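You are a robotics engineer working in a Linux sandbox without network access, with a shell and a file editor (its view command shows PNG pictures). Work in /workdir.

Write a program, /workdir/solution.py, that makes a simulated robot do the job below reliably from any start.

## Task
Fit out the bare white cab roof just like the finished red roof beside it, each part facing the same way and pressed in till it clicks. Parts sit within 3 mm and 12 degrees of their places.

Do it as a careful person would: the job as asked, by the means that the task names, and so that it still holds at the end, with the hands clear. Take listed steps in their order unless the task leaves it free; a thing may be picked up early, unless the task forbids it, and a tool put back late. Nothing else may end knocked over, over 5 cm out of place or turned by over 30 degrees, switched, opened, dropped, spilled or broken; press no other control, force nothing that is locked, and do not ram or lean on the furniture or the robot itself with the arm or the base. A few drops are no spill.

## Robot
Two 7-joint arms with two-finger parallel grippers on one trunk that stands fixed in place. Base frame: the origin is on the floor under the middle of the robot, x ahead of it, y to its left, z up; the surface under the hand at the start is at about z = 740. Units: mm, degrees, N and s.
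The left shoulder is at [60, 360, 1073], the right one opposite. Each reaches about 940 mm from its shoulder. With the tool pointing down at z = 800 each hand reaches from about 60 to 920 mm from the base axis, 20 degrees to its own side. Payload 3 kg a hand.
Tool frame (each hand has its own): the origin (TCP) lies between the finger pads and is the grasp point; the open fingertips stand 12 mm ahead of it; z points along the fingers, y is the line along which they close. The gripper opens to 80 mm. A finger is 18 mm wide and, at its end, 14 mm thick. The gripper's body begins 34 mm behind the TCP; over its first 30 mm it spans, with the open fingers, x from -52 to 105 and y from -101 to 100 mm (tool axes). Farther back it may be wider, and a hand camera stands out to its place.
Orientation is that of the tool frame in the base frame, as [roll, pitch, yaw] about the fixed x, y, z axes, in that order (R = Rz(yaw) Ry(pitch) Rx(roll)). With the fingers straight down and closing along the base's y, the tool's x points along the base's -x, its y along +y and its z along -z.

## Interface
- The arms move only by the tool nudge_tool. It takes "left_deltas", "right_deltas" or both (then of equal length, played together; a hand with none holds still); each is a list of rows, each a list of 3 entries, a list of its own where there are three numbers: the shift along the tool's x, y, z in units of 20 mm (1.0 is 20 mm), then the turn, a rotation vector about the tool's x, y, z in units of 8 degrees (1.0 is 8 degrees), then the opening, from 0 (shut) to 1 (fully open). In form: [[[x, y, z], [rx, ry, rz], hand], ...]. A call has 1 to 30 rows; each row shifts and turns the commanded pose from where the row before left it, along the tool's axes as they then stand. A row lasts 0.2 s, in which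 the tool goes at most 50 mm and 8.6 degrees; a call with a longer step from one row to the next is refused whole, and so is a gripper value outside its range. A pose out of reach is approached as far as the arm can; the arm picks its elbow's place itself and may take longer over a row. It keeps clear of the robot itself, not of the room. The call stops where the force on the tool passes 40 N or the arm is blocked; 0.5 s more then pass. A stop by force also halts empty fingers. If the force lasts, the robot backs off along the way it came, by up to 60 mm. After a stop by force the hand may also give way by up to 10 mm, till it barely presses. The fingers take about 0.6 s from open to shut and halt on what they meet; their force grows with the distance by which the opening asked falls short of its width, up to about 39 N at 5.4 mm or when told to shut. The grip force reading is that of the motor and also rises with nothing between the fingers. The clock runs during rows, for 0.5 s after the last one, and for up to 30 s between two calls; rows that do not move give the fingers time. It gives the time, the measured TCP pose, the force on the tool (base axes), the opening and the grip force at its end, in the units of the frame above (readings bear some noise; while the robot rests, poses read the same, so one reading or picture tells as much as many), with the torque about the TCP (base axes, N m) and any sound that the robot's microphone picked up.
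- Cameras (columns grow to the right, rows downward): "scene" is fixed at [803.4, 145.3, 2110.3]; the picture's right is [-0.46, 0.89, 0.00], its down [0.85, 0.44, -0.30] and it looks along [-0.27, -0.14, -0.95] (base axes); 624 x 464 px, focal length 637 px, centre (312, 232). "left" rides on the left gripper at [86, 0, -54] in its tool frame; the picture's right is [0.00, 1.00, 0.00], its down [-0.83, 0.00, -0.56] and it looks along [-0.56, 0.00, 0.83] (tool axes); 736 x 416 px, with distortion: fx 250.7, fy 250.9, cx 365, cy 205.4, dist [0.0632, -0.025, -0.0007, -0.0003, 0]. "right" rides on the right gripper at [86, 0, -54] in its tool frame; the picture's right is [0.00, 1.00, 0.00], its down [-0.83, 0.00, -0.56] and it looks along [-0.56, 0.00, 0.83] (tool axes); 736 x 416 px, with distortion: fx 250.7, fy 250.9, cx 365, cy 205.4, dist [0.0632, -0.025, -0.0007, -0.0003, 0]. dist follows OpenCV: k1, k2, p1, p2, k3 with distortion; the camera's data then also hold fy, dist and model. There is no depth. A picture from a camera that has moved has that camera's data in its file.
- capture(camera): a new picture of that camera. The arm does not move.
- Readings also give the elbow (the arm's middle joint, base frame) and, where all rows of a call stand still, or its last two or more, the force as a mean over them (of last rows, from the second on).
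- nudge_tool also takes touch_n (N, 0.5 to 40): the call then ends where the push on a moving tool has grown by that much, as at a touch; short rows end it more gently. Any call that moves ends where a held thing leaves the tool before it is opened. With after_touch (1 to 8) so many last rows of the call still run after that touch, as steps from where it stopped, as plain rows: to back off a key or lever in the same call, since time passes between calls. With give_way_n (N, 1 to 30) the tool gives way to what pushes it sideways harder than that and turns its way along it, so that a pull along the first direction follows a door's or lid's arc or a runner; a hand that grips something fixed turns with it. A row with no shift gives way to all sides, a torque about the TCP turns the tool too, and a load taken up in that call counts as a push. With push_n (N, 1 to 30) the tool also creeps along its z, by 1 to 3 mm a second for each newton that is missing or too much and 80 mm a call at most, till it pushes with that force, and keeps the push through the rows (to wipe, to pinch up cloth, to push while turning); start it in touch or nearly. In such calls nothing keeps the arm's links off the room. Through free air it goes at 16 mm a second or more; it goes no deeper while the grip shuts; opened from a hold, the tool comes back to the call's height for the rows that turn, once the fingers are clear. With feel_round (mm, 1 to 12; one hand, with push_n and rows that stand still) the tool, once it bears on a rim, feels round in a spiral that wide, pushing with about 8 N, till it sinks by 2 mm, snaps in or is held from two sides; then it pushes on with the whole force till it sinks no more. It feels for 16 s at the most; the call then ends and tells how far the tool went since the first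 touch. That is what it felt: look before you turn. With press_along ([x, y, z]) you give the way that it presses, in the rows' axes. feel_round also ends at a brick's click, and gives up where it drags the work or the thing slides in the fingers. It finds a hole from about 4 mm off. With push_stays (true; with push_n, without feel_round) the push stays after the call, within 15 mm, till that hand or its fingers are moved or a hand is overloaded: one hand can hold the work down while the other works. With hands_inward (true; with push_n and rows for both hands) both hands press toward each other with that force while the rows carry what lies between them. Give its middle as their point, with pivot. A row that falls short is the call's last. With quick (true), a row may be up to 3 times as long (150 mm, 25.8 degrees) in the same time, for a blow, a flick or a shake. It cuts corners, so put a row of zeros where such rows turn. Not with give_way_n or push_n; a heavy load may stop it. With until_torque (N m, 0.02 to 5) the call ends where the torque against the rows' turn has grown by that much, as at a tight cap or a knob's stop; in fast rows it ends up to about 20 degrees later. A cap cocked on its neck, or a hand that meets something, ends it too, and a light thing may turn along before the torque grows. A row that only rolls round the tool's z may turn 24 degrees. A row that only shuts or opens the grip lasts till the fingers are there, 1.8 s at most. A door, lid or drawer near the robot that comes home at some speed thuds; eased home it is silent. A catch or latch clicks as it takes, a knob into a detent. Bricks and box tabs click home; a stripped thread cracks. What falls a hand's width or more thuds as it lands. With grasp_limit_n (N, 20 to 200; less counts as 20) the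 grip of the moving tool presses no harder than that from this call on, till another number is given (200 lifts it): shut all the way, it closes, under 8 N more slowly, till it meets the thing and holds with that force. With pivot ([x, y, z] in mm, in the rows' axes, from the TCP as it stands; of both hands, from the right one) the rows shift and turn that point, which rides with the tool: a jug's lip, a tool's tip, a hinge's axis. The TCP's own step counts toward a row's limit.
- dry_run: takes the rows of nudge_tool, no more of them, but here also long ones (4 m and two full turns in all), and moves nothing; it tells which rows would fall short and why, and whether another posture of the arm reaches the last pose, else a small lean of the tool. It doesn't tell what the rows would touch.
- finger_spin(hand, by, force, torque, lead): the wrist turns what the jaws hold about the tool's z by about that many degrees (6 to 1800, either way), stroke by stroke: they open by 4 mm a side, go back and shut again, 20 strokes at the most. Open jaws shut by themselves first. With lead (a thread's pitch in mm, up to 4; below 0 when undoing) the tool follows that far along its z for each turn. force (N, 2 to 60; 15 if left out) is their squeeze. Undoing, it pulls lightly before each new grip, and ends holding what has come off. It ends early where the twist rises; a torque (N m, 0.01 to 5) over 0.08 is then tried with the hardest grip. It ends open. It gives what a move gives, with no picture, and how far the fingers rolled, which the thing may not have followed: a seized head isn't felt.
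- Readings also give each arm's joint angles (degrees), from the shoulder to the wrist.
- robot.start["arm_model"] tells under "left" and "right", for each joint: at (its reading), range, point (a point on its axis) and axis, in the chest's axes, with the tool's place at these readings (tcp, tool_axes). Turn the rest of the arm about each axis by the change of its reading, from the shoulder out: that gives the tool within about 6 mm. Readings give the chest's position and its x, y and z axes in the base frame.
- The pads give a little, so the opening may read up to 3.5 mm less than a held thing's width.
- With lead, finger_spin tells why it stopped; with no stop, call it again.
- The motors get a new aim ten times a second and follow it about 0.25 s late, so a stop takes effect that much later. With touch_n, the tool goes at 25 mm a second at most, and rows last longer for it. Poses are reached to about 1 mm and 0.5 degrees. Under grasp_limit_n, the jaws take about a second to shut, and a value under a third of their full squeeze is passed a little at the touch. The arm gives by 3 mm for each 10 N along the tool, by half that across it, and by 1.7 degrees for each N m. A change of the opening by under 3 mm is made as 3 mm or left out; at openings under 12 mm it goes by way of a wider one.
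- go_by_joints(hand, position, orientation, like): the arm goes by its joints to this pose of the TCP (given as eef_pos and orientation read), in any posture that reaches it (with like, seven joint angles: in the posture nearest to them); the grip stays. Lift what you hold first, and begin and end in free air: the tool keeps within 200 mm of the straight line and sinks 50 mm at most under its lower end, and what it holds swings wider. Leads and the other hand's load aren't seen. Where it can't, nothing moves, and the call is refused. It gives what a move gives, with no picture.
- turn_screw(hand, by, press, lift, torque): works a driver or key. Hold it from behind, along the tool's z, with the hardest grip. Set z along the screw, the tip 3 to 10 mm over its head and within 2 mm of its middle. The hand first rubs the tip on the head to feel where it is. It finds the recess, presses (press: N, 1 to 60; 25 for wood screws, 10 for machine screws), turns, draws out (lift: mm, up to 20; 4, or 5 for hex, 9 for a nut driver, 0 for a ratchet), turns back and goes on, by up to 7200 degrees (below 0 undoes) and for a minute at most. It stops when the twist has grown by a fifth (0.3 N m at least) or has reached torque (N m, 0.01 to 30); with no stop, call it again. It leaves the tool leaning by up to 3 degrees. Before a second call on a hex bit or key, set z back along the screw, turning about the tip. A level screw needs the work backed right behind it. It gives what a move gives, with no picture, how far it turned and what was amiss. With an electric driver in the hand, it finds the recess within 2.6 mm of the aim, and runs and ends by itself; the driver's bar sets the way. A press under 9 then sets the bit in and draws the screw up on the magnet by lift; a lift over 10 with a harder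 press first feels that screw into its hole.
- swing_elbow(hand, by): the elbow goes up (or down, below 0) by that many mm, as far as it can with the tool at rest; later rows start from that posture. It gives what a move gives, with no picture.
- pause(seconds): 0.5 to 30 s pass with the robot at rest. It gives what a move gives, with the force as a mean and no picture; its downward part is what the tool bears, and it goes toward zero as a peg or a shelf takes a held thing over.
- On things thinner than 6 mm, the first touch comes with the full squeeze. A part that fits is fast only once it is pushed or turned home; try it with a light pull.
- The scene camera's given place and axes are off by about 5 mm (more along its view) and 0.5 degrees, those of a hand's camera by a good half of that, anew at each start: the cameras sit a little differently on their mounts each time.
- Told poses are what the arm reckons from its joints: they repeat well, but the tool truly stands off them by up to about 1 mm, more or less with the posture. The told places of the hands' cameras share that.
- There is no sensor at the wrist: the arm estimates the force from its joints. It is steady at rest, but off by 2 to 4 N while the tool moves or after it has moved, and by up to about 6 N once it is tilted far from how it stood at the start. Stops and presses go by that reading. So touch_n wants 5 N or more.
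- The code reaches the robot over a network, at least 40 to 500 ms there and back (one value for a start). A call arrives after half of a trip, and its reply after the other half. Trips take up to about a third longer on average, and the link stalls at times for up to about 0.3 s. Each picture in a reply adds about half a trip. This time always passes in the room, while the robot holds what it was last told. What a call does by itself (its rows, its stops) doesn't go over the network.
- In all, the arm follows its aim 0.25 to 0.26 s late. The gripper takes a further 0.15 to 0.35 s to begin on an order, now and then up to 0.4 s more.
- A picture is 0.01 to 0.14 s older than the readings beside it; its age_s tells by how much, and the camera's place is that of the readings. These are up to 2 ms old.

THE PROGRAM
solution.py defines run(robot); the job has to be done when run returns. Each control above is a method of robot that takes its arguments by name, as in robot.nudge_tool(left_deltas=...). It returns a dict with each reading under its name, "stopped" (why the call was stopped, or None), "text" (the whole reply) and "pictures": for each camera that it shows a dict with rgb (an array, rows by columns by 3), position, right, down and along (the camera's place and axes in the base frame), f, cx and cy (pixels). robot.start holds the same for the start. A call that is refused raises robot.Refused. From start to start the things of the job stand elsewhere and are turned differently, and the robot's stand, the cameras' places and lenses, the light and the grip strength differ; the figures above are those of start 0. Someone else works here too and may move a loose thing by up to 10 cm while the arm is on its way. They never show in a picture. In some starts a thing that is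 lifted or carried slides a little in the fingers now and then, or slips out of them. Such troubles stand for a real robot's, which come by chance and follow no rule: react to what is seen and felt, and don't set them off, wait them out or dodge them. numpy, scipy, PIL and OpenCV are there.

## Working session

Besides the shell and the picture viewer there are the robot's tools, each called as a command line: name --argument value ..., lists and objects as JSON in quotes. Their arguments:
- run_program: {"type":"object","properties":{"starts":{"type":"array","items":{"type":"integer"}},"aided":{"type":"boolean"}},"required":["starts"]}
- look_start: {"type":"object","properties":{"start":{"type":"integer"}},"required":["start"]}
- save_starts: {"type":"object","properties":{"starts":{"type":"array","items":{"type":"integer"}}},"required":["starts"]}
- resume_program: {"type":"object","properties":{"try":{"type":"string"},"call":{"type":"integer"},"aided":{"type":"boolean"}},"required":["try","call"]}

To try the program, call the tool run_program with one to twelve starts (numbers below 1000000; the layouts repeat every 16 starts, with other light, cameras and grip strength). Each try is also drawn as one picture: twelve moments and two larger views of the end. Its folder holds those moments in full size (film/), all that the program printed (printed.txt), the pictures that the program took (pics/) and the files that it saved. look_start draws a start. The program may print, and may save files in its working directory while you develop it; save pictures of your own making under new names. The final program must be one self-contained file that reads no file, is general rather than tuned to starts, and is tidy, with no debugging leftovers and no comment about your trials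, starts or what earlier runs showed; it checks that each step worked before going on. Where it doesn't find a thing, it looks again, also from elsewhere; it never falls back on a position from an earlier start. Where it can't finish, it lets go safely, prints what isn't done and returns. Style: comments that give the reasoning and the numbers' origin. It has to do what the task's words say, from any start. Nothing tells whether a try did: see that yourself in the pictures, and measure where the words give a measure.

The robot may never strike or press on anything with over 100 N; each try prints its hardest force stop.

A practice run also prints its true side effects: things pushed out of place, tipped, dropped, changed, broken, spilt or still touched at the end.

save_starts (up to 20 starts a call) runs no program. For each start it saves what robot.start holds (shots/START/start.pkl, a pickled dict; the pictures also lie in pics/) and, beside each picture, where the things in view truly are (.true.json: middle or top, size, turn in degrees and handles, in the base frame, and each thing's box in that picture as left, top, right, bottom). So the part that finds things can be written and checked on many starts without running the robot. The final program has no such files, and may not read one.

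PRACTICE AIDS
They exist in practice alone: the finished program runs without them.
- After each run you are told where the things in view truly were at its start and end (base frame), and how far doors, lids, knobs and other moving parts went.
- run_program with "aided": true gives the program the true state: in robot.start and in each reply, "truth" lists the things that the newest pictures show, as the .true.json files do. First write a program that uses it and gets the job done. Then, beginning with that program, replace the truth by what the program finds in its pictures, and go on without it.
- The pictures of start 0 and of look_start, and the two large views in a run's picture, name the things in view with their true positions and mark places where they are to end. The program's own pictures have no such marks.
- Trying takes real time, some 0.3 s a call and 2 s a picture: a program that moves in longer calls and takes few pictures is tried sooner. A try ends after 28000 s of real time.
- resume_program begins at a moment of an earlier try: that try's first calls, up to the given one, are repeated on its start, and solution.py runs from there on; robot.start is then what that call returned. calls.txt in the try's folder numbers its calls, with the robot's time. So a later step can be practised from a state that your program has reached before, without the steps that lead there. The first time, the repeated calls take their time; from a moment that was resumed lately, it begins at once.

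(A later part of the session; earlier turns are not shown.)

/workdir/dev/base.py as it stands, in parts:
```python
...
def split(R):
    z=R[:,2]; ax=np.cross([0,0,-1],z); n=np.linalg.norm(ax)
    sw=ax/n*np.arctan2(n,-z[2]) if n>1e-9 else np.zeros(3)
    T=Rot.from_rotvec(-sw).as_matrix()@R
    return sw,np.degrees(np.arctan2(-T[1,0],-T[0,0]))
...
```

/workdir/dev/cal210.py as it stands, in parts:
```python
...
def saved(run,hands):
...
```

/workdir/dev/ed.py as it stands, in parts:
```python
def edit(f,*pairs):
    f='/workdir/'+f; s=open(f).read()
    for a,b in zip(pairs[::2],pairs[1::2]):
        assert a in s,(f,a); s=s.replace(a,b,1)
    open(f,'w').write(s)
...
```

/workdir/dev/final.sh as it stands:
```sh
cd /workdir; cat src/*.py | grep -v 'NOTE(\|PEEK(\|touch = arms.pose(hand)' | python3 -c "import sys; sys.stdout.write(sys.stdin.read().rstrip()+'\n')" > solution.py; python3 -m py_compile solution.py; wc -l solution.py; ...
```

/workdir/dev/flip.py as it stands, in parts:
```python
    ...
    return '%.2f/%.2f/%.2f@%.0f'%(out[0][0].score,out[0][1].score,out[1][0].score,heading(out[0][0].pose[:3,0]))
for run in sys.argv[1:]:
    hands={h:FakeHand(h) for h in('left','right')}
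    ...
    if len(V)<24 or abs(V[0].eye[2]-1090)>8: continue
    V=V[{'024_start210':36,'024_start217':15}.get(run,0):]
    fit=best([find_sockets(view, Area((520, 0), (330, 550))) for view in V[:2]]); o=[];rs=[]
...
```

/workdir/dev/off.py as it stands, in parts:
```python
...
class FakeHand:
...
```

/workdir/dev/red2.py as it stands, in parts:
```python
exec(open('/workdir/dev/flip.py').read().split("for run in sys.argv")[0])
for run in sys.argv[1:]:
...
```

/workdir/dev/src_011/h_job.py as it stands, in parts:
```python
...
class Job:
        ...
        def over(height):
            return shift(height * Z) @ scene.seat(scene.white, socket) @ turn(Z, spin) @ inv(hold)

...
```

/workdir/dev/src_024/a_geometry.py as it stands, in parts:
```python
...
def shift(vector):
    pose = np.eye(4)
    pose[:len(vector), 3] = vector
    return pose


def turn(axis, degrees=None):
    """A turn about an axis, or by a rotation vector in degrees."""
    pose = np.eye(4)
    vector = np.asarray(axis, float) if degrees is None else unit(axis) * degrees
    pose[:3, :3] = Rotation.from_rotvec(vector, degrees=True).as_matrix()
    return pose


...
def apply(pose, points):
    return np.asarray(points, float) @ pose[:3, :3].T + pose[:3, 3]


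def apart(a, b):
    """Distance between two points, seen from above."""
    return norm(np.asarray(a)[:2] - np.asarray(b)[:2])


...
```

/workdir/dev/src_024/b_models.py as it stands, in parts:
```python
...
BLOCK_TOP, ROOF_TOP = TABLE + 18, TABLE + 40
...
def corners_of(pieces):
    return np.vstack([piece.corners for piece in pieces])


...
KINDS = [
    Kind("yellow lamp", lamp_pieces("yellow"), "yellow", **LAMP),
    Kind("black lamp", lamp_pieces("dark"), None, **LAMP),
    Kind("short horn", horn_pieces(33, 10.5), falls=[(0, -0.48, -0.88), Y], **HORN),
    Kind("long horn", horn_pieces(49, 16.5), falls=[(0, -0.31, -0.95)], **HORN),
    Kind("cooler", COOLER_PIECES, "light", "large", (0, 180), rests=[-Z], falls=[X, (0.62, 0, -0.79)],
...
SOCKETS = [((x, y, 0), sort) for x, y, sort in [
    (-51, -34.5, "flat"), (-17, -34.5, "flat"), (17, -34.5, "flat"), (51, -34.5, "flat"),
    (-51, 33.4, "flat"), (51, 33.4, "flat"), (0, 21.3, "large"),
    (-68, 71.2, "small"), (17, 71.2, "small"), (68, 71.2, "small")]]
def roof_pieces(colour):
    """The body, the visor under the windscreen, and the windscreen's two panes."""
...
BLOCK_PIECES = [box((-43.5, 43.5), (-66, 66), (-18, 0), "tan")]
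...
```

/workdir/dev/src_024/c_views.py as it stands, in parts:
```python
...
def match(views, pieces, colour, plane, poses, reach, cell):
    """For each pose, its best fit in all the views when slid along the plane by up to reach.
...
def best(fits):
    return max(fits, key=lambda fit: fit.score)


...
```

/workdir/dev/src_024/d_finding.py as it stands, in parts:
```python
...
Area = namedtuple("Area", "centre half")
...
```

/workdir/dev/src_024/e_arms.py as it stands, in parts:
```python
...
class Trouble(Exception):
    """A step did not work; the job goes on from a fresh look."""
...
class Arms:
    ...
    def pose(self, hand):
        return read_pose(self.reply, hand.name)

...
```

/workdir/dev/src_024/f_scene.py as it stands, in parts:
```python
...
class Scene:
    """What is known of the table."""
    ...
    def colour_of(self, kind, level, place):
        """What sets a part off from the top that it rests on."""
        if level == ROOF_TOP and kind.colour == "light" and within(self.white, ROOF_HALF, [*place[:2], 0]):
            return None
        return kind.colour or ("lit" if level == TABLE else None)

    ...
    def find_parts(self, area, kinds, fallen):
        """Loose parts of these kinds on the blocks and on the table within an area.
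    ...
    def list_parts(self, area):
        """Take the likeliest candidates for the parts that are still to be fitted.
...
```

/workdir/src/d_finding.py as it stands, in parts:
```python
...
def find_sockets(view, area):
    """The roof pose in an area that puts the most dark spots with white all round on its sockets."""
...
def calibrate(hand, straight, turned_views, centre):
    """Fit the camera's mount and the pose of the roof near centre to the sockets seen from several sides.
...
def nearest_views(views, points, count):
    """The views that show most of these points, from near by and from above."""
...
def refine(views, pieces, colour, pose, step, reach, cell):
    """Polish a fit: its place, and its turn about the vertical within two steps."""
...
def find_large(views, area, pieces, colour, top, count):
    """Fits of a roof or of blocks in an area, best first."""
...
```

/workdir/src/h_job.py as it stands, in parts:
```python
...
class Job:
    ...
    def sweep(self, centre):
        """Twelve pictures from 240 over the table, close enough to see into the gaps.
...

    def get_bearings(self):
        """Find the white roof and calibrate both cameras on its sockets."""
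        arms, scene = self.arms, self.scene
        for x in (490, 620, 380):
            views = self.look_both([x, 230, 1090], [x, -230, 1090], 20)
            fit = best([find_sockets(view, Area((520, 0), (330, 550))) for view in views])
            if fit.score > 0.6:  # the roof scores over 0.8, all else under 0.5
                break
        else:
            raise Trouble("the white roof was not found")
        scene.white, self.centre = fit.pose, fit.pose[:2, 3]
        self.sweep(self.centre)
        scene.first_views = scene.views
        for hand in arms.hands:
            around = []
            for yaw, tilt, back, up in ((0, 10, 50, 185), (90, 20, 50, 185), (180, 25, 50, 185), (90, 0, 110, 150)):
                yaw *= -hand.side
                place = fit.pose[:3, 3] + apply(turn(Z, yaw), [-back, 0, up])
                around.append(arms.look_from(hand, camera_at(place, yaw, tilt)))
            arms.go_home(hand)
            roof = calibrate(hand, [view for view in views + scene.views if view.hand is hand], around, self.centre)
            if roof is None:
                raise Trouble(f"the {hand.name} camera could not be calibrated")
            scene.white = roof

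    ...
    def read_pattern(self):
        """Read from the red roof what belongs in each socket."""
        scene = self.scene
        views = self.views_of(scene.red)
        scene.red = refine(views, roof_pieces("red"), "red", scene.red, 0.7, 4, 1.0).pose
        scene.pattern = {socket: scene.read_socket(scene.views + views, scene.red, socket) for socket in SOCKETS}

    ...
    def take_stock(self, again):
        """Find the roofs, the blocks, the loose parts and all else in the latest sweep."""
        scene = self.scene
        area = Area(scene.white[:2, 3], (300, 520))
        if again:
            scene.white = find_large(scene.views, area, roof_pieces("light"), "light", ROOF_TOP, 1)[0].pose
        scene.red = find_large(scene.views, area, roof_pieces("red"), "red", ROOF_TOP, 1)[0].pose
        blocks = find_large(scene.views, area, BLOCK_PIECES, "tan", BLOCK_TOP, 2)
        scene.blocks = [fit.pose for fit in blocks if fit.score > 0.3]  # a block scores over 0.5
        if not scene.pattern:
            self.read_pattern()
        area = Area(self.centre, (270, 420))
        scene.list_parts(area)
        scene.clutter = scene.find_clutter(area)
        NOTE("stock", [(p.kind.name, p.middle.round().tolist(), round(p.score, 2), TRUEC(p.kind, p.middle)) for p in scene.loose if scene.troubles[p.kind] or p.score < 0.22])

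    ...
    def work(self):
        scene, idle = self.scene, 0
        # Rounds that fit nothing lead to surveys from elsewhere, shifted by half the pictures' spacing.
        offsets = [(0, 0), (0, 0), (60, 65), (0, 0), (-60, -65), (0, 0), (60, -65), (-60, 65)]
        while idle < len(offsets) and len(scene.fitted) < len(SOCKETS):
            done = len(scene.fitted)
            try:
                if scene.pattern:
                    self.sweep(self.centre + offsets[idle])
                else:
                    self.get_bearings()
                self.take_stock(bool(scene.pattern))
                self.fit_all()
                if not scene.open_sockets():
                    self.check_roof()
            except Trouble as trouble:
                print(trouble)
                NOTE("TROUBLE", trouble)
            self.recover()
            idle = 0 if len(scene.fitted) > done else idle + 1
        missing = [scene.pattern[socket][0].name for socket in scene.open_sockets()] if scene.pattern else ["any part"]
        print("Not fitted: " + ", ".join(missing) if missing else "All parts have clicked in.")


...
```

```bash
cd /workdir; cat > /tmp/e.py <<'E'
exec(open('/workdir/dev/ed.py').read())
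edit('src/h_job.py','''        scene.red = find_large(scene.views, area, roof_pieces("red"), "red", ROOF_TOP, 1)[0].pose
''','''        # The white roof's edges fit the red one's model as well, so it is passed over.
        scene.red = max(find_large(scene.views, area, roof_pieces("red"), "red", ROOF_TOP, 2),
                        key=lambda fit: (apart(fit.pose[:3, 3], scene.white[:3, 3]) > 100, fit.score)).pose
''','''        scene.red = refine(views, roof_pieces("red"), "red", scene.red, 0.7, 4, 1.0).pose
''','''        score, scene.red = refine(views, roof_pieces("red"), "red", scene.red, 0.7, 4, 1.0)
        if score < 0.1:  # it scores over 0.25 in such pictures
            raise Trouble("the red roof is not where it seemed to be")
''','''    def get_bearings(self):
        """Find the white roof and calibrate both cameras on its sockets."""''','''    def get_bearings(self, offset):
        """Find the white roof, sweep the table from that far off it, and calibrate both cameras."""''',
'''        self.sweep(self.centre)
        scene.first''','''        self.sweep(self.centre + offset)
        scene.first''','self.get_bearings()','self.get_bearings(offsets[idle])')
E
python3 /tmp/e.py; grep -n "get_bearings" dev/wrap.py
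cat > dev/margins.py <<'E'
exec(open('/workdir/dev/flip.py').read().split("for run in sys.argv")[0])
for run in sys.argv[1:]:
    hands={h:FakeHand(h) for h in('left','right')}
    V=saved(run,hands)
    V=V[{'024_start210':36,'024_start217':15}.get(run,0):]
    fit=best([find_sockets(view, Area((520, 0), (330, 550))) for view in V[:2]])
    for h,ar in zip(hands.values(),(V[14:18],V[18:22])):
        r=calibrate(h,[v for v in V[:14] if v.hand is h],ar,fit.pose[:2,3])
    A=Area(r[:2,3],(300,520)); S=Scene(); S.views=S.first_views=V[2:14]; S.white=r
    S.red=max(find_large(S.views,A,roof_pieces('red'),'red',ROOF_TOP,2),key=lambda fit: (apart(fit.pose[:3, 3], S.white[:3, 3]) > 100, fit.score)).pose
    bl=find_large(S.views, A, BLOCK_PIECES, "tan", BLOCK_TOP, 3); S.blocks=[f.pose for f in bl[:2] if f.score>.3]
    S.red=refine(V[22:24], roof_pieces("red"), "red", S.red, 0.7, 4, 1.0).pose
    o=[]
    for socket in SOCKETS:
        place,sort=socket; sc=[]
        for kind in KINDS:
            if kind.socket==sort:
                for facing in {0,180}-set(kind.alike[1:]):
                    seat=S.red@shift(place)@turn(Z,facing)
                    near=nearest_views(S.views+V[22:24],apply(seat,corners_of(kind.pieces)),4)
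                    sc.append((sum(match(near,kind.pieces[1:],c,shift(apply(seat,kind.middle)),[seat],2.5,.6)[0].score for c in [S.colour_of(kind,ROOF_TOP,seat[:3,3]),'chrome']),kind,facing))
        sc.sort(key=lambda s:-s[0]); S.pattern[socket]=sc[0][1:]
        o.append('%s%s%s'%(sc[0][1].name[:2],sc[0][2] or '',' %.2f'%(sc[0][0]-sc[1][0]) if len(sc)>1 else ''))
    area=Area(fit.pose[:2,3],(270,420))
    found=S.find_parts(area,KINDS,False); S.find_parts=lambda *a:found; S.list_parts(area)
    l=[]
    for kind in KINDS:
        mine=[p for p in S.loose if p.kind is kind]
        rest=[p.score for p in found if p.kind is kind and all(apart(p.middle,q.middle)>14 for q in mine)]
        riv=[p.score for p in found if p.kind is not kind and any(apart(p.middle,q.middle)<14 for q in mine)]
        l.append('%s %s/%.2f/%.2f'%(kind.name[:2],','.join('%.2f'%p.score for p in mine),max(rest,default=-1),max(riv,default=-1)))
    print(run[4:],'blocks',' '.join('%.2f'%f.score for f in bl),'|',' '.join(o),'\n'+run[4:],'   ',' '.join(l).replace('0.','.').replace('-1.00','-'),flush=True)
E
ls runs | grep -E '^0(1[6789]|2[4])' | timeout 3000 xargs -P 2 -n 2 env OMP_NUM_THREADS=1 python3 dev/margins.py > /tmp/margins.txt 2>&1; sort /tmp/margins.txt
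```

```text
start101     ye .52,.38/-.09/- bl .46,.40/.18/- sh .43/.07/- lo .39/.05/.07 co .53/-.26/- be .56,.37/-/-.09 ae .37/-/.02
start101 blocks 0.61 0.60 -0.07 | ye 0.75 bl 0.56 bl 0.58 ye 0.54 lo 0.72 sh 0.85 co be 2.05 ae 1.08 be 1.96 
start104     ye .45,.40/-.04/- bl .39,.36/.21/- sh .25/-.09/- lo .27/.00/- co .37/-/- be .58,.32/-/-.04 ae .33/-/.05
start104 blocks 0.56 0.54 0.14 | ye 0.56 bl 0.56 bl 0.60 ye 0.62 lo 0.74 sh 0.88 co be 1.83 ae 0.86 be 1.75 
start106     ye .54,.50/-.17/- bl .41,.38/.22/- sh .44/.03/- lo .39/.12/- co .52/-/- be .63,.60/-/-.17 ae .32/-/.04
start106 blocks 0.77 0.65 0.08 | ye 0.77 bl 0.55 bl 0.58 ye 0.76 lo 0.68 sh 0.85 co be 2.07 ae 0.84 be 2.09 
start107     ye .55,.53/-.10/- bl .46,.43/.19/- sh .37/-.01/- lo .30/.03/- co .50/-/- be .59,.56/-/-.10 ae .33/-/-.01
start107 blocks 0.56 0.53 0.10 | ye 0.65 bl 0.71 bl 0.59 ye 0.79 lo 0.71 sh 0.82 co be 2.18 ae 1.01 be 2.09 
start108     ye .55,.45/-/- bl .39,.34/.18/- sh .18/.07/-.16 lo .29/.08/.07 co .56/-/- be .45,.44/-/- ae .29/-.24/-.04
start108 blocks 0.67 0.61 0.00 | ye 0.62 bl 0.45 bl 0.50 ye 0.60 lo 0.62 sh 0.73 co be 1.81 ae 1.03 be 1.78 
start110     ye .46,.38/-/-.12 bl .40,.33/.17/- sh .42/.13/- lo .50/.13/.13 co .43/-.28/- be .54,.53/-.12/- ae .38/-/.05
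start110 blocks 0.62 0.53 0.00 | ye 0.59 bl 0.65 bl 0.68 ye 0.71 lo 0.63 sh 0.82 co be 1.93 ae 0.99 be 1.87 
start111     ye .40,.40/-/- bl .36,.24/.17/- sh .28/.16/- lo .49/.01/.16 co .52/-/- be .58,.49/-/- ae .34/-/-.01
start111 blocks 0.64 0.60 0.07 | ye 0.60 bl 0.62 bl 0.61 ye 0.49 lo 0.71 sh 0.85 co be 1.65 ae 1.19 be 1.71 
start112     ye .51,.43/.08/-.00 bl .41,.40/.20/- sh .35/.11/- lo .43/.08/.11 co .53/-/- be .72,.67/-.00/.08 ae .42/-/.05
start112 blocks 0.65 0.62 0.04 | ye 0.67 bl 0.75 bl 0.57 ye 0.70 lo 0.60 sh 0.89 co be 2.02 ae 1.04 be 1.97 
start113     ye .47,.40/-.10/- bl .28,.26/.15/- sh .33/.05/- lo .44/.11/.05 co .55/-/- be .63,.61/-/-.10 ae .41/-/.07
start113 blocks 0.62 0.59 -0.10 | ye 0.57 bl 0.50 bl 0.54 ye 0.56 lo 0.64 sh 0.82 co be 1.71 ae 1.00 be 1.69 
start114     ye .46,.34/-/-.17 bl .40,.32/.15/- sh .42/.11/- lo .41/-.03/.11 co .60/-/- be .53,.43/-.17/- ae .43/-/.02
start114 blocks 0.69 0.68 0.15 | ye 0.65 bl 0.59 bl 0.64 ye 0.73 lo 0.52 sh 0.86 co be 1.97 ae 0.75 be 1.93 
start115     ye .41,.40/-.22/-.06 bl .34,.25/.19/- sh .44/.10/- lo .41/.11/- co .50/-/- be .64,.50/-.06/- ae .35/-/.03
start115 blocks 0.58 0.55 -0.05 | ye 0.68 bl 0.56 bl 0.53 ye 0.79 lo 0.48 sh 0.92 co be 2.04 ae 1.07 be 2.00 
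start119     ye .51,.34/-.16/- bl .41,.35/.23/- sh .27/.01/- lo .45/.11/- co .62/-/- be .57,.53/-/-.16 ae .34/-/-.03
start119 blocks 0.64 0.63 0.09 | ye 0.61 bl 0.57 bl 0.62 ye 0.63 lo 0.79 sh 0.84 co be 2.07 ae 1.01 be 2.01 
start16     ye .48,.43/.04/- bl .24,.24/.19/- sh .28/-.02/- lo .33/.09/- co .55/-/- be .69,.55/-/.04 ae .34/-/.05
start16 blocks 0.58 0.54 -0.08 | ye 0.65 bl 0.78 bl 0.72 ye 0.54 lo 0.58 sh 0.78 co be 1.75 ae 0.97 be 1.76 
start18     ye .44,.33/-.13/- bl .37,.29/.15/- sh .44/.09/- lo .41/.04/.09 co .54/-/- be .57,.40/-/-.13 ae .33/-/-.04
start18 blocks 0.69 0.69 0.21 | ye 0.57 bl 0.57 bl 0.64 ye 0.66 lo 0.59 sh 0.85 co be 1.94 ae 0.90 be 1.91 
start19     ye .41,.39/-.10/-.07 bl .30,.23/.17/- sh .38/.13/- lo .46/.08/.13 co .52/-/- be .56,.35/-.07/-.10 ae .32/-/.01
start19 blocks 0.75 0.65 0.00 | ye 0.47 bl 0.51 bl 0.51 ye 0.63 lo 0.59 sh 0.68 co be 1.65 ae 0.98 be 1.45 
start210     ye .54,.37/-.16/.03 bl .46,.32/.18/- sh .38/.09/- lo .30/.07/.09 co .56/-/- be .58,.44/.03/-.16 ae .40/-.25/.02
start210 blocks 0.76 0.73 0.19 | ye 0.54 bl 0.68 bl 0.69 ye 0.49 lo 0.69 sh 0.92 co be 1.73 ae 0.82 be 1.63 
start212     ye .54,.46/-.13/.13 bl .46,.39/.21/- sh .44/-.02/- lo .18/.07/- co .61/-/- be .66,.62/-/-.13 ae .37/-/-.03
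start212 blocks 0.67 0.58 0.06 | ye 0.59 bl 0.54 bl 0.56 ye 0.83 lo 0.72 sh 0.80 co be 2.23 ae 1.25 be 2.16 
start214     ye .53,.48/-.10/- bl .35,.28/.19/- sh .28/.11/- lo .42/.10/.11 co .48/-/- be .50,.42/-/-.10 ae .32/-/-.12
start214 blocks 0.88 0.60 0.08 | ye 0.62 bl 0.53 bl 0.58 ye 0.67 lo 0.62 sh 1.03 co be 1.90 ae 1.00 be 1.91 
start215     ye .49,.33/-/-.09 bl .38,.33/.16/- sh .21/.09/- lo .41/.09/.09 co .59/-/- be .53,.48/-.09/- ae .37/-/-.03
start215 blocks 0.64 0.61 0.07 | ye 0.61 bl 0.59 bl 0.61 ye 0.62 lo 0.73 sh 0.85 co be 1.90 ae 0.99 be 2.01 
start216     ye .56,.55/.07/- bl .41,.39/.20/- sh .39/.00/- lo .43/.10/- co .41/-/- be .62,.47/-/.07 ae .38/-/.02
start216 blocks 0.67 0.63 0.20 | ye 0.56 bl 0.57 bl 0.58 ye 0.60 lo 0.75 sh 0.90 co be 1.91 ae 1.01 be 1.81 
start217     ye .37,.34/-.11/- bl .35,.28/.13/- sh .42/.11/- lo .39/.01/.11 co .46/-/- be .53,.51/-/-.11 ae .24/-/-.07
start217 blocks 0.68 0.64 -0.04 | ye 0.58 bl 0.53 bl 0.55 ye 0.60 lo 0.60 sh 0.88 co be 1.77 ae 0.98 be 1.70 
start218     ye .52,.42/-.07/- bl .32,.30/.21/- sh .48/.00/- lo .43/.12/- co .51/-/- be .58,.57/-/-.07 ae .33/-/.05
start218 blocks 0.71 0.62 0.04 | ye 0.78 bl 0.49 bl 0.55 ye 0.67 lo 0.66 sh 0.88 co be 2.00 ae 0.77 be 1.91 
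start223     ye .52,.34/-/- bl .38,.27/.12/- sh .26/.00/- lo .34/.09/- co .48/-/- be .56,.43/-/- ae .32/-/-.01
start223 blocks 0.55 0.51 0.05 | ye 0.82 bl 0.70 bl 0.62 ye 0.68 lo 0.66 sh 0.79 co be 2.19 ae 0.96 be 2.16 
start23     ye .41,.30/-.25/- bl .30,.24/.18/- sh .25/.07/- lo .35/.03/.07 co .51/-/- be .50,.43/-/- ae .36/-/-.00
start23 blocks 0.69 0.56 0.22 | ye 0.60 bl 0.62 bl 0.65 ye 0.53 lo 0.72 sh 0.85 co be 1.76 ae 0.97 be 1.73 
start25     ye .47,.34/-/-.03 bl .43,.35/.18/- sh .41/.10/- lo .37/.02/.10 co .45/-/- be .58,.50/-.03/- ae .30/-/-.11
start25 blocks 0.71 0.68 0.19 | ye 0.56 bl 0.57 bl 0.66 ye 0.54 lo 0.70 sh 0.86 co be 1.87 ae 0.90 be 1.83 
start26     ye .47,.38/-.02/- bl .34,.31/.18/- sh .49/.15/- lo .47/.02/.15 co .54/-/- be .62,.53/-/-.02 ae .34/-/.01
start26 blocks 0.68 0.58 0.01 | ye 0.74 bl 0.58 bl 0.61 ye 0.71 lo 0.63 sh 0.85 co be 1.90 ae 0.94 be 1.83 
start27     ye .54,.43/-.22/-.05 bl .40,.38/.21/- sh .43/.10/- lo .38/-.07/.10 co .59/-/- be .56,.54/-.05/- ae .32/-/-.08
start27 blocks 0.62 0.58 0.05 | ye 0.63 bl 0.80 bl 0.63 ye 0.72 lo 0.75 sh 0.77 co be 1.98 ae 1.13 be 1.66 
start30     ye .49,.40/-.25/- bl .44,.44/.22/- sh .35/.09/- lo .45/.08/.09 co .50/-.28/- be .53,.50/-/- ae .40/-/.05
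start30 blocks 0.69 0.54 -0.00 | ye 0.52 bl 0.62 bl 0.62 ye 0.66 lo 0.72 sh 0.91 co be 1.89 ae 0.97 be 1.91 
```

```bash
cd /workdir; bash dev/final.sh; cp solution.py dev/final_025.py; cp -r src dev/src_025; diff dev/final_024.py solution.py | head -170; python3 -m pyflakes solution.py 2>/dev/null
```

```text
1704 solution.py
596,598c596,604
< def find_sockets(views, grid):
<     """The roof pose that puts the most dark spots with light surroundings on its sockets."""
<     light = mosaic(views, grid, "light")[3] + 0.5
---
> Area = namedtuple("Area", "centre half")
> 
> 
> def find_sockets(view, area):
>     """The roof pose in an area that puts the most dark spots with white all round on its sockets."""
>     grid = Grid(shift([*area.centre, ROOF_TOP]), area.half, 2.0)
>     rgb, seen = view.sample(grid.points)
>     grey = np.float32(rgb).mean(-1)
>     white = grey * colour_share(rgb, "light") * seen
601,604c607,611
<         around = np.ones((int(max(size) / grid.cell) + 5,) * 2)
<         closed = cv2.morphologyEx(light, cv2.MORPH_CLOSE, around)
<         spots[sort] = cv2.GaussianBlur(closed * (closed - light), (0, 0), 2.5 / grid.cell)
<     white = cv2.blur(light, (int(110 / grid.cell),) * 2)
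---
>         radius = round((norm(size) / 2 + 3) / grid.cell)
>         ring = cv2.circle(np.zeros((2 * radius + 1,) * 2, np.uint8), (radius, radius), radius, 1)
>         depth = 1 - grey / (cv2.erode(white, ring) + 1)
>         # The spots are widened by a cell, which makes up for the coarse steps of the turn.
>         spots[sort] = cv2.GaussianBlur(cv2.dilate(ramp(depth, 0.08, 0.25), np.ones((3, 3))), (0, 0), 1)
610,611c617,618
<             total = total + cv2.warpAffine(np.minimum(spots[sort], 0.3) / 0.3, step, grid.shape[::-1])
<         score, column, row = peak(total / len(SOCKETS) * white)
---
>             total = total + cv2.warpAffine(spots[sort], step, grid.shape[::-1])
>         score, column, row = peak(total / len(SOCKETS))
637,638c644,645
< def calibrate(hand, straight, turned_views, roof):
<     """Fit the camera's mount and the roof's pose to the sockets seen from several sides.
---
> def calibrate(hand, straight, turned_views, centre):
>     """Fit the camera's mount and the pose of the roof near centre to the sockets seen from several sides.
642c649
<     half the sockets.  Returns the roof's pose, or None if the fit is poor.
---
>     half the sockets where the fit puts them.  Returns the roof's pose, or None if they don't.
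644,648c651,655
<     for _ in range(2):
<         sightings = [(view, socket[0], pixel) for view in straight + turned_views for socket in SOCKETS
<                      if (pixel := socket_pixel(view, roof, socket)) is not None]
<         if len(sightings) < 15:
<             return None
---
>     # Till the mount is known, each of those views shows the roof in another place.
>     guesses = {view: find_sockets(view, Area(centre, 200)).pose for view in turned_views}
>     roof = guesses[turned_views[0]]
>     sightings = [(view, socket[0], pixel) for view in straight + turned_views for socket in SOCKETS
>                  if (pixel := socket_pixel(view, guesses.get(view, roof), socket)) is not None]
650,651c657,658
<         def unpack(x):
<             return (shift(x[:3]) @ CAMERA_MOUNT @ turn(x[3:6]), roof @ shift(x[6:9]) @ turn(Z, x[9]))
---
>     def unpack(x):
>         return (shift(x[:3]) @ CAMERA_MOUNT @ turn(x[3:6]), roof @ shift(x[6:9]) @ turn(Z, x[9]))
653,663c660,671
<         def errors(x):
<             mount, pose = unpack(x)
<             misses = [view.project(apply(pose, place), mount) - pixel for view, place, pixel in sightings]
<             return np.concatenate([*misses, [0.5 * (pose[2, 3] - ROOF_TOP)]])
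< 
<         result = least_squares(errors, np.zeros(10), loss="soft_l1", f_scale=0.5)
<         hand.mount, roof = unpack(result.x)
<     counts = Counter(view for view, _, _ in sightings)
<     # A sound fit leaves about 0.2 px.
<     sound = np.median(np.abs(result.fun)) < 0.6 and all(2 * counts[view] >= len(SOCKETS) for view in turned_views)
<     return roof if sound else None
---
>     def errors(x):
>         mount, pose = unpack(x)
>         misses = [view.project(apply(pose, place), mount) - pixel for view, place, pixel in sightings]
>         return np.concatenate([*misses, [0.5 * (pose[2, 3] - ROOF_TOP)]])
> 
>     result = least_squares(errors, np.zeros(10), loss="soft_l1", f_scale=0.5)
>     # A sound fit leaves about 0.3 px.
>     hits = Counter(view for (view, _, _), miss in zip(sightings, result.fun[:-1].reshape(-1, 2)) if norm(miss) < 1.5)
>     if any(2 * hits[view] < len(SOCKETS) for view in turned_views):
>         return None
>     hand.mount, roof = unpack(result.x)
>     return roof
703,705d710
< Area = namedtuple("Area", "centre half")
< 
< 
1412,1413c1417,1418
<     def get_bearings(self):
<         """Find the white roof and calibrate both cameras on its sockets."""
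---
>     def get_bearings(self, offset):
>         """Find the white roof, sweep the table from that far off it, and calibrate both cameras."""
1417,1418c1422,1423
<             fit = find_sockets(views, Grid(shift([520, 0, ROOF_TOP]), (300, 500), 2))
<             if fit.score > 0.35:  # the roof scores over 0.55
---
>             fit = best([find_sockets(view, Area((520, 0), (330, 550))) for view in views])
>             if fit.score > 0.6:  # the roof scores over 0.8, all else under 0.5
1423c1428
<         self.sweep(self.centre)
---
>         self.sweep(self.centre + offset)
1432c1437
<             roof = calibrate(hand, [view for view in views + scene.views if view.hand is hand], around, fit.pose)
---
>             roof = calibrate(hand, [view for view in views + scene.views if view.hand is hand], around, self.centre)
1452c1457,1459
<         scene.red = refine(views, roof_pieces("red"), "red", scene.red, 0.7, 4, 1.0).pose
---
>         score, scene.red = refine(views, roof_pieces("red"), "red", scene.red, 0.7, 4, 1.0)
>         if score < 0.1:  # it scores over 0.25 in such pictures
>             raise Trouble("the red roof is not where it seemed to be")
1473c1480,1482
<         scene.red = find_large(scene.views, area, roof_pieces("red"), "red", ROOF_TOP, 1)[0].pose
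---
>         # The white roof's edges fit the red one's model as well, so it is passed over.
>         scene.red = max(find_large(scene.views, area, roof_pieces("red"), "red", ROOF_TOP, 2),
>                         key=lambda fit: (apart(fit.pose[:3, 3], scene.white[:3, 3]) > 100, fit.score)).pose
1681c1690
<                     self.get_bearings()
---
>                     self.get_bearings(offsets[idle])
```

run_program --starts '[208,209,211,213,219,220,221,222]'

```text
start 208: the program ran to its end; ended at 1131 s after 499 calls; force stops 0; side effects: none; picture: runs/025_start208/film.png
truly, at the start (base frame, mm): bare cab roof middle [556.0, -79.0, 760.0], turned -87.0 degrees; spot lamp middle [436.0, 48.0, 746.0], turned -29.0 degrees; spot lamp middle [432.0, -131.0, 746.0], turned 163.0 degrees; spot lamp middle [446.0, 101.0, 746.0], turned -154.0 degrees; spot lamp middle [497.0, 46.0, 746.0], turned -103.0 degrees; long air horn middle [630.0, -315.0, 747.0], turned 84.0 degrees; short air horn middle [426.0, -178.0, 747.0], turned -51.0 degrees; beacon middle [584.0, 93.0, 765.0], turned -168.0 degrees; beacon middle [627.0, 163.0, 748.0], turned 95.0 degrees; roof cooler middle [640.0, -213.0, 751.0], turned 69.0 degrees; aerial middle [577.0, -261.0, 793.0], turned -89.0 degrees; lamp block middle [545.0, 108.0, 749.0], turned -90.0 degrees; finished cab roof middle [553.0, 288.0, 799.0], turned -86.0 degrees; horn block middle [536.0, -234.0, 749.0], turned -89.0 degrees; model skip middle [730.0, -445.0, 763.0], turned 0.0 degrees; loading ramp middle [720.0, 227.0, 746.0], turned -90.0 degrees
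truly, at the end (base frame, mm): bare cab roof middle [554.0, -79.0, 760.0], turned -88.0 degrees; spot lamp middle [522.0, -131.0, 787.0], turned -88.0 degrees; spot lamp middle [519.0, -63.0, 787.0], turned -87.0 degrees; spot lamp middle [520.0, -97.0, 787.0], turned -87.0 degrees; spot lamp middle [517.0, -30.0, 787.0], turned -88.0 degrees; long air horn middle [567.0, -27.0, 785.0], turned -87.0 degrees; short air horn middle [580.0, -129.0, 785.0], turned -87.0 degrees; beacon middle [622.0, -8.0, 787.0], turned -165.0 degrees; beacon middle [628.0, -144.0, 787.0], turned 153.0 degrees; roof cooler middle [575.0, -78.0, 784.0], turned 92.0 degrees; aerial middle [626.0, -93.0, 815.0], turned -42.0 degrees; finished cab roof middle [553.0, 288.0, 799.0], turned -86.0 degrees; horn block middle [536.0, -234.0, 749.0], turned -89.0 degrees; model skip middle [730.0, -445.0, 763.0], turned 0.0 degrees; spare wheel middle [720.0, -695.0, 751.0], turned -90.0 degrees; model timber middle [785.0, -588.0, 747.0], turned -85.0 degrees
All parts have clicked in.

start 209: the program ran to its end; ended at 1096 s after 522 calls; force stops 0; side effects: none; picture: runs/025_start209/film.png
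truly, at the start (base frame, mm): bare cab roof middle [610.0, 81.0, 760.0], turned -82.0 degrees; spot lamp middle [478.0, 54.0, 746.0], turned 15.0 degrees; spot lamp middle [670.0, 222.0, 746.0], turned 0.0 degrees; spot lamp middle [482.0, 108.0, 746.0], turned -170.0 degrees; spot lamp middle [496.0, 227.0, 746.0], turned -92.0 degrees; long air horn middle [546.0, -150.0, 747.0], turned 122.0 degrees; short air horn middle [469.0, 9.0, 747.0], turned 110.0 degrees; beacon middle [679.0, 264.0, 748.0], turned 128.0 degrees; beacon middle [503.0, 267.0, 748.0], turned -125.0 degrees; roof cooler middle [681.0, -213.0, 751.0], turned -34.0 degrees; aerial middle [634.0, -114.0, 793.0], turned -84.0 degrees; horn block middle [591.0, -90.0, 749.0], turned -84.0 degrees; lamp block middle [595.0, 258.0, 749.0], turned -90.0 degrees; finished cab roof middle [598.0, 425.0, 799.0], turned -94.0 degrees; loading ramp middle [770.0, 377.0, 746.0], turned -90.0 degrees; model skip middle [780.0, -295.0, 763.0], turned 0.0 degrees
truly, at the end (base frame, mm): bare cab roof middle [608.0, 79.0, 760.0], turned -82.0 degrees; spot lamp middle [567.0, 125.0, 787.0], turned -82.0 degrees; spot lamp middle [576.0, 57.0, 787.0], turned -81.0 degrees; spot lamp middle [572.0, 91.0, 787.0], turned -81.0 degrees; spot lamp middle [581.0, 24.0, 787.0], turned -82.0 degrees; long air horn middle [616.0, 132.0, 785.0], turned -82.0 degrees; short air horn middle [639.0, 32.0, 785.0], turned -82.0 degrees; beacon middle [688.0, 22.0, 787.0], turned 174.0 degrees; beacon middle [668.0, 157.0, 787.0], turned 173.0 degrees; roof cooler middle [629.0, 82.0, 784.0], turned -82.0 degrees; aerial middle [681.0, 73.0, 815.0], turned -73.0 degrees; finished cab roof middle [598.0, 425.0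, 799.0], turned -94.0 degrees; lamp block middle [594.0, 259.0, 749.0], turned -90.0 degrees; near cab door middle [475.0, -845.0, 899.0], turned to 0.0 degrees (shut 0.0, open 80.0); spare wheel middle [770.0, -545.0, 751.0], turned -90.0 degrees; loading ramp middle [770.0, 377.0, 746.0], turned -90.0 degrees
truly, parts that move: near cab door turns from 0 (shut) to 80 (open) degrees: 0 at the start, 0 to 0 on the way, 0 at the end
All parts have clicked in.

start 211: the program ran to its end; ended at 938 s after 461 calls; force stops 0; side effects: none; picture: runs/025_start211/film.png
truly, at the start (base frame, mm): bare cab roof middle [458.0, -13.0, 760.0], turned -89.0 degrees; spot lamp middle [301.0, 30.0, 746.0], turned 52.0 degrees; spot lamp middle [315.0, 251.0, 746.0], turned 94.0 degrees; spot lamp middle [344.0, -91.0, 746.0], turned 171.0 degrees; spot lamp middle [355.0, 103.0, 746.0], turned 128.0 degrees; long air horn middle [560.0, -259.0, 747.0], turned 68.0 degrees; short air horn middle [461.0, -265.0, 747.0], turned -168.0 degrees; beacon middle [550.0, 172.0, 748.0], turned -47.0 degrees; beacon middle [310.0, 106.0, 748.0], turned 174.0 degrees; roof cooler middle [363.0, -276.0, 751.0], turned -154.0 degrees; aerial middle [479.0, -201.0, 793.0], turned -94.0 degrees; lamp block middle [445.0, 158.0, 749.0], turned -90.0 degrees; finished cab roof middle [444.0, 343.0, 799.0], turned -92.0 degrees; yellow duster middle [722.0, -244.0, 740.0], its own corners [[623.0, -140.0, 741.0], [617.0, -338.0, 741.0], [816.0, -344.0, 742.0], [822.0, -147.0, 741.0]], 100% lying open; stray screw middle [564.0, 143.0, 742.0], turned -111.0 degrees; model skip middle [630.0, -395.0, 763.0], turned 0.0 degrees
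truly, at the end (base frame, mm): bare cab roof middle [454.0, -18.0, 760.0], turned -89.0 degrees; spot lamp middle [419.0, 33.0, 787.0], turned -89.0 degrees; spot lamp middle [420.0, -35.0, 787.0], turned -89.0 degrees; spot lamp middle [420.0, -1.0, 787.0], turned -89.0 degrees; spot lamp middle [421.0, -69.0, 787.0], turned -89.0 degrees; long air horn middle [469.0, 34.0, 785.0], turned -89.0 degrees; short air horn middle [479.0, -68.0, 785.0], turned -89.0 degrees; beacon middle [524.0, 52.0, 787.0], turned 167.0 degrees; beacon middle [527.0, -84.0, 787.0], turned -163.0 degrees; roof cooler middle [475.0, -17.0, 784.0], turned -89.0 degrees; aerial middle [526.0, -33.0, 815.0], turned -91.0 degrees; finished cab roof middle [444.0, 343.0, 799.0], turned -92.0 degrees; model skip middle [630.0, -395.0, 763.0], turned 0.0 degrees; spare wheel middle [620.0, -645.0, 751.0], turned -90.0 degrees; model timber middle [685.0, -538.0, 747.0], turned -85.0 degrees; loading ramp middle [620.0, 277.0, 746.0], turned -90.0 degrees
All parts have clicked in.

start 213: the program ran to its end; ended at 1148 s after 576 calls; force stops 0; side effects: none; picture: runs/025_start213/film.png
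truly, at the start (base frame, mm): bare cab roof middle [521.0, 80.0, 760.0], turned 88.0 degrees; spot lamp middle [379.0, 203.0, 746.0], turned 58.0 degrees; spot lamp middle [606.0, 344.0, 746.0], turned -44.0 degrees; spot lamp middle [591.0, 295.0, 746.0], turned 136.0 degrees; spot lamp middle [407.0, 262.0, 746.0], turned -104.0 degrees; long air horn middle [593.0, -183.0, 747.0], turned 78.0 degrees; short air horn middle [472.0, -188.0, 747.0], turned 142.0 degrees; beacon middle [528.0, 321.0, 748.0], turned -180.0 degrees; beacon middle [358.0, 281.0, 748.0], turned 174.0 degrees; roof cooler middle [398.0, -115.0, 751.0], turned -178.0 degrees; aerial middle [545.0, -100.0, 793.0], turned -88.0 degrees; finished cab roof middle [493.0, 425.0, 799.0], turned -90.0 degrees; lamp block middle [495.0, 258.0, 749.0], turned -90.0 degrees; horn block middle [504.0, -74.0, 749.0], turned -88.0 degrees; model skip middle [680.0, -295.0, 763.0], turned 0.0 degrees; yellow duster middle [773.0, -144.0, 740.0], its own corners [[673.0, -40.0, 741.0], [667.0, -238.0, 741.0], [866.0, -244.0, 742.0], [872.0, -47.0, 741.0]], 100% lying open
truly, at the end (base frame, mm): bare cab roof middle [520.0, 80.0, 760.0], turned 88.0 degrees; spot lamp middle [552.0, 27.0, 787.0], turned 88.0 degrees; spot lamp middle [554.0, 95.0, 787.0], turned 88.0 degrees; spot lamp middle [553.0, 61.0, 787.0], turned 88.0 degrees; spot lamp middle [555.0, 129.0, 787.0], turned 88.0 degrees; long air horn middle [502.0, 29.0, 785.0], turned 89.0 degrees; short air horn middle [497.0, 131.0, 785.0], turned 88.0 degrees; beacon middle [446.0, 14.0, 787.0], turned 163.0 degrees; beacon middle [451.0, 150.0, 787.0], turned -17.0 degrees; roof cooler middle [498.0, 80.0, 784.0], turned -92.0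 degrees; aerial middle [449.0, 99.0, 815.0], turned -97.0 degrees; finished cab roof middle [493.0, 425.0, 799.0], turned -90.0 degrees; lamp block middle [495.0, 258.0, 749.0], turned -90.0 degrees; spare wheel middle [670.0, -545.0, 751.0], turned -90.0 degrees; loading ramp middle [670.0, 377.0, 746.0], turned -90.0 degrees; model skip middle [680.0, -295.0, 763.0], turned 0.0 degrees
All parts have clicked in.

start 219: the program ran to its end; ended at 997 s after 492 calls; force stops 0; side effects: none; picture: runs/025_start219/film.png
truly, at the start (base frame, mm): bare cab roof middle [570.0, 60.0, 760.0], turned 0.0 degrees; spot lamp middle [666.0, 194.0, 746.0], turned 40.0 degrees; spot lamp middle [503.0, 288.0, 746.0], turned 27.0 degrees; spot lamp middle [598.0, 195.0, 746.0], turned 163.0 degrees; spot lamp middle [697.0, 285.0, 746.0], turned 175.0 degrees; long air horn middle [536.0, -168.0, 747.0], turned 156.0 degrees; short air horn middle [609.0, -148.0, 747.0], turned 115.0 degrees; beacon middle [478.0, 253.0, 748.0], turned -178.0 degrees; beacon middle [557.0, 213.0, 748.0], turned -86.0 degrees; roof cooler middle [646.0, -225.0, 751.0], turned -63.0 degrees; aerial middle [635.0, -115.0, 793.0], turned -90.0 degrees; lamp block middle [597.0, 274.0, 749.0], turned -89.0 degrees; finished cab roof middle [621.0, 440.0, 799.0], turned -90.0 degrees; horn block middle [595.0, -87.0, 749.0], turned -90.0 degrees; loading ramp middle [770.0, 377.0, 746.0], turned -90.0 degrees; model skip middle [780.0, -295.0, 763.0], turned 0.0 degrees
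truly, at the end (base frame, mm): bare cab roof middle [569.0, 59.0, 760.0], turned -2.0 degrees; spot lamp middle [517.0, 27.0, 787.0], turned -2.0 degrees; spot lamp middle [584.0, 24.0, 787.0], turned -2.0 degrees; spot lamp middle [550.0, 25.0, 787.0], turned -2.0 degrees; spot lamp middle [618.0, 23.0, 787.0], turned -1.0 degrees; long air horn middle [519.0, 77.0, 785.0], turned -3.0 degrees; short air horn middle [621.0, 80.0, 785.0], turned -2.0 degrees; beacon middle [640.0, 127.0, 787.0], turned -167.0 degrees; beacon middle [504.0, 133.0, 787.0], turned 14.0 degrees; roof cooler middle [570.0, 80.0, 784.0], turned -2.0 degrees; aerial middle [589.0, 129.0, 815.0], turned -55.0 degrees; finished cab roof middle [621.0, 440.0, 799.0], turned -90.0 degrees; lamp block middle [597.0, 274.0, 749.0], turned -89.0 degrees; near cab door middle [475.0, -845.0, 899.0], turned to 0.0 degrees (shut 0.0, open 80.0); spare wheel middle [770.0, -545.0, 751.0], turned -90.0 degrees; loading ramp middle [770.0, 377.0, 746.0], turned -90.0 degrees
truly, parts that move: near cab door turns from 0 (shut) to 80 (open) degrees: 0 at the start, 0 to 0 on the way, 0 at the end
the beacon is not where it seemed to be
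All parts have clicked in.

start 220: the program ran to its end; ended at 1143 s after 542 calls; force stops 1, the hardest at 40 N; side effects: none; picture: runs/025_start220/film.png
truly, at the start (base frame, mm): bare cab roof middle [663.0, 39.0, 760.0], turned -89.0 degrees; spot lamp middle [757.0, 240.0, 746.0], turned -162.0 degrees; spot lamp middle [552.0, -172.0, 746.0], turned 150.0 degrees; spot lamp middle [739.0, 172.0, 746.0], turned 58.0 degrees; spot lamp middle [543.0, 127.0, 746.0], turned -81.0 degrees; long air horn middle [609.0, -234.0, 747.0], turned -75.0 degrees; short air horn middle [729.0, -127.0, 761.0], turned -12.0 degrees; beacon middle [508.0, 3.0, 748.0], turned 151.0 degrees; beacon middle [678.0, 259.0, 748.0], turned -171.0 degrees; roof cooler middle [681.0, -286.0, 751.0], turned 126.0 degrees; aerial middle [718.0, -169.0, 793.0], turned -102.0 degrees; horn block middle [685.0, -133.0, 749.0], turned -102.0 degrees; lamp block middle [629.0, 207.0, 749.0], turned -98.0 degrees; finished cab roof middle [649.0, 372.0, 799.0], turned -98.0 degrees; model skip middle [830.0, -345.0, 763.0], turned 0.0 degrees; yellow duster middle [923.0, -194.0, 740.0], its own corners [[823.0, -90.0, 741.0], [817.0, -288.0, 741.0], [1016.0, -294.0, 742.0], [1022.0, -97.0, 741.0]], 100% lying open
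truly, at the end (base frame, mm): bare cab roof middle [610.0, 21.0, 760.0], turned -85.0 degrees; spot lamp middle [572.0, 69.0, 787.0], turned -86.0 degrees; spot lamp middle [575.0, 35.0, 787.0], turned -85.0 degrees; spot lamp middle [577.0, 1.0, 787.0], turned -86.0 degrees; spot lamp middle [580.0, -33.0, 787.0], turned -85.0 degrees; long air horn middle [622.0, 73.0, 785.0], turned -85.0 degrees; short air horn middle [638.0, -28.0, 785.0], turned -85.0 degrees; beacon middle [676.0, 94.0, 787.0], turned 34.0 degrees; beacon middle [686.0, -41.0, 787.0], turned 169.0 degrees; roof cooler middle [631.0, 22.0, 784.0], turned 94.0 degrees; aerial middle [682.0, 9.0, 815.0], turned -45.0 degrees; finished cab roof middle [649.0, 372.0, 799.0], turned -98.0 degrees; lamp block middle [629.0, 204.0, 749.0], turned -100.0 degrees; near cab door middle [525.0, -895.0, 899.0], turned to 0.0 degrees (shut 0.0, open 80.0)
truly, parts that move: near cab door turns from 0 (shut) to 80 (open) degrees: 0 at the start, 0 to 0 on the way, 0 at the end
the beacon slipped out of the left hand
All parts have clicked in.

start 221: the program ran to its end; ended at 964 s after 463 calls; force stops 0; side effects: none; picture: runs/025_start221/film.png
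truly, at the start (base frame, mm): bare cab roof middle [515.0, 27.0, 760.0], turned -95.0 degrees; spot lamp middle [605.0, 145.0, 746.0], turned 74.0 degrees; spot lamp middle [375.0, 145.0, 746.0], turned 93.0 degrees; spot lamp middle [411.0, 233.0, 746.0], turned 68.0 degrees; spot lamp middle [393.0, 24.0, 746.0], turned -96.0 degrees; long air horn middle [371.0, -103.0, 747.0], turned -123.0 degrees; short air horn middle [591.0, -174.0, 747.0], turned -169.0 degrees; beacon middle [579.0, 205.0, 748.0], turned 7.0 degrees; beacon middle [373.0, 108.0, 748.0], turned 119.0 degrees; roof cooler middle [454.0, -249.0, 751.0], turned -128.0 degrees; aerial middle [535.0, -165.0, 793.0], turned -90.0 degrees; stray screw middle [614.0, 193.0, 742.0], turned -111.0 degrees; lamp block middle [495.0, 208.0, 749.0], turned -90.0 degrees; spare floor panel middle [695.0, 100.0, 744.0], turned -90.0 degrees; loading ramp middle [670.0, 327.0, 746.0], turned -90.0 degrees; finished cab roof middle [518.0, 381.0, 799.0], turned -88.0 degrees
truly, at the end (base frame, mm): bare cab roof middle [513.0, 26.0, 760.0], turned -95.0 degrees; spot lamp middle [483.0, 80.0, 787.0], turned -94.0 degrees; spot lamp middle [478.0, 12.0, 787.0], turned -95.0 degrees; spot lamp middle [481.0, 46.0, 787.0], turned -94.0 degrees; spot lamp middle [475.0, -22.0, 787.0], turned -94.0 degrees; long air horn middle [533.0, 76.0, 785.0], turned -95.0 degrees; short air horn middle [533.0, -27.0, 785.0], turned -95.0 degrees; beacon middle [590.0, 88.0, 787.0], turned -169.0 degrees; beacon middle [579.0, -47.0, 787.0], turned 131.0 degrees; roof cooler middle [535.0, 25.0, 784.0], turned -95.0 degrees; aerial middle [583.0, 4.0, 815.0], turned -93.0 degrees; finished cab roof middle [518.0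, 381.0, 799.0], turned -88.0 degrees; spare wheel middle [670.0, -595.0, 751.0], turned -90.0 degrees; model skip middle [680.0, -345.0, 763.0], turned 0.0 degrees; lamp block middle [495.0, 208.0, 749.0], turned -90.0 degrees; loading ramp middle [670.0, 327.0, 746.0], turned -90.0 degrees
All parts have clicked in.

start 222: the program ran to its end; ended at 1118 s after 525 calls; force stops 0; side effects: none; picture: runs/025_start222/film.png
truly, at the start (base frame, mm): bare cab roof middle [560.0, 49.0, 760.0], turned -92.0 degrees; spot lamp middle [452.0, 190.0, 746.0], turned 162.0 degrees; spot lamp middle [438.0, 134.0, 746.0], turned 137.0 degrees; spot lamp middle [438.0, 295.0, 746.0], turned -29.0 degrees; spot lamp middle [496.0, 262.0, 746.0], turned -117.0 degrees; long air horn middle [626.0, -93.0, 747.0], turned 93.0 degrees; short air horn middle [484.0, -227.0, 747.0], turned -77.0 degrees; beacon middle [634.0, 194.0, 748.0], turned 129.0 degrees; beacon middle [408.0, 188.0, 748.0], turned 172.0 degrees; roof cooler middle [475.0, -278.0, 751.0], turned 140.0 degrees; aerial middle [611.0, -189.0, 793.0], turned -92.0 degrees; horn block middle [571.0, -159.0, 749.0], turned -92.0 degrees; finished cab roof middle [565.0, 385.0, 799.0], turned -84.0 degrees; loading ramp middle [720.0, 327.0, 746.0], turned -90.0 degrees; lamp block middle [545.0, 208.0, 749.0], turned -90.0 degrees; model skip middle [730.0, -345.0, 763.0], turned 0.0 degrees
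truly, at the end (base frame, mm): bare cab roof middle [559.0, 49.0, 760.0], turned -92.0 degrees; spot lamp middle [523.0, -1.0, 787.0], turned -92.0 degrees; spot lamp middle [525.0, 33.0, 787.0], turned -91.0 degrees; spot lamp middle [526.0, 67.0, 787.0], turned -92.0 degrees; spot lamp middle [527.0, 101.0, 787.0], turned -92.0 degrees; long air horn middle [577.0, 99.0, 785.0], turned -92.0 degrees; short air horn middle [581.0, -3.0, 785.0], turned -92.0 degrees; beacon middle [628.0, -21.0, 787.0], turned 102.0 degrees; beacon middle [633.0, 115.0, 787.0], turned -166.0 degrees; roof cooler middle [581.0, 48.0, 784.0], turned 88.0 degrees; aerial middle [630.0, 30.0, 815.0], turned -85.0 degrees; finished cab roof middle [565.0, 385.0, 799.0], turned -84.0 degrees; lamp block middle [546.0, 203.0, 749.0], turned -87.0 degrees; spare wheel middle [720.0, -595.0, 751.0], turned -90.0 degrees; model skip middle [730.0, -345.0, 763.0], turned 0.0 degrees; loading ramp middle [720.0, 327.0, 746.0], turned -90.0 degrees
the cooler is not where it seemed to be
All parts have clicked in.
```

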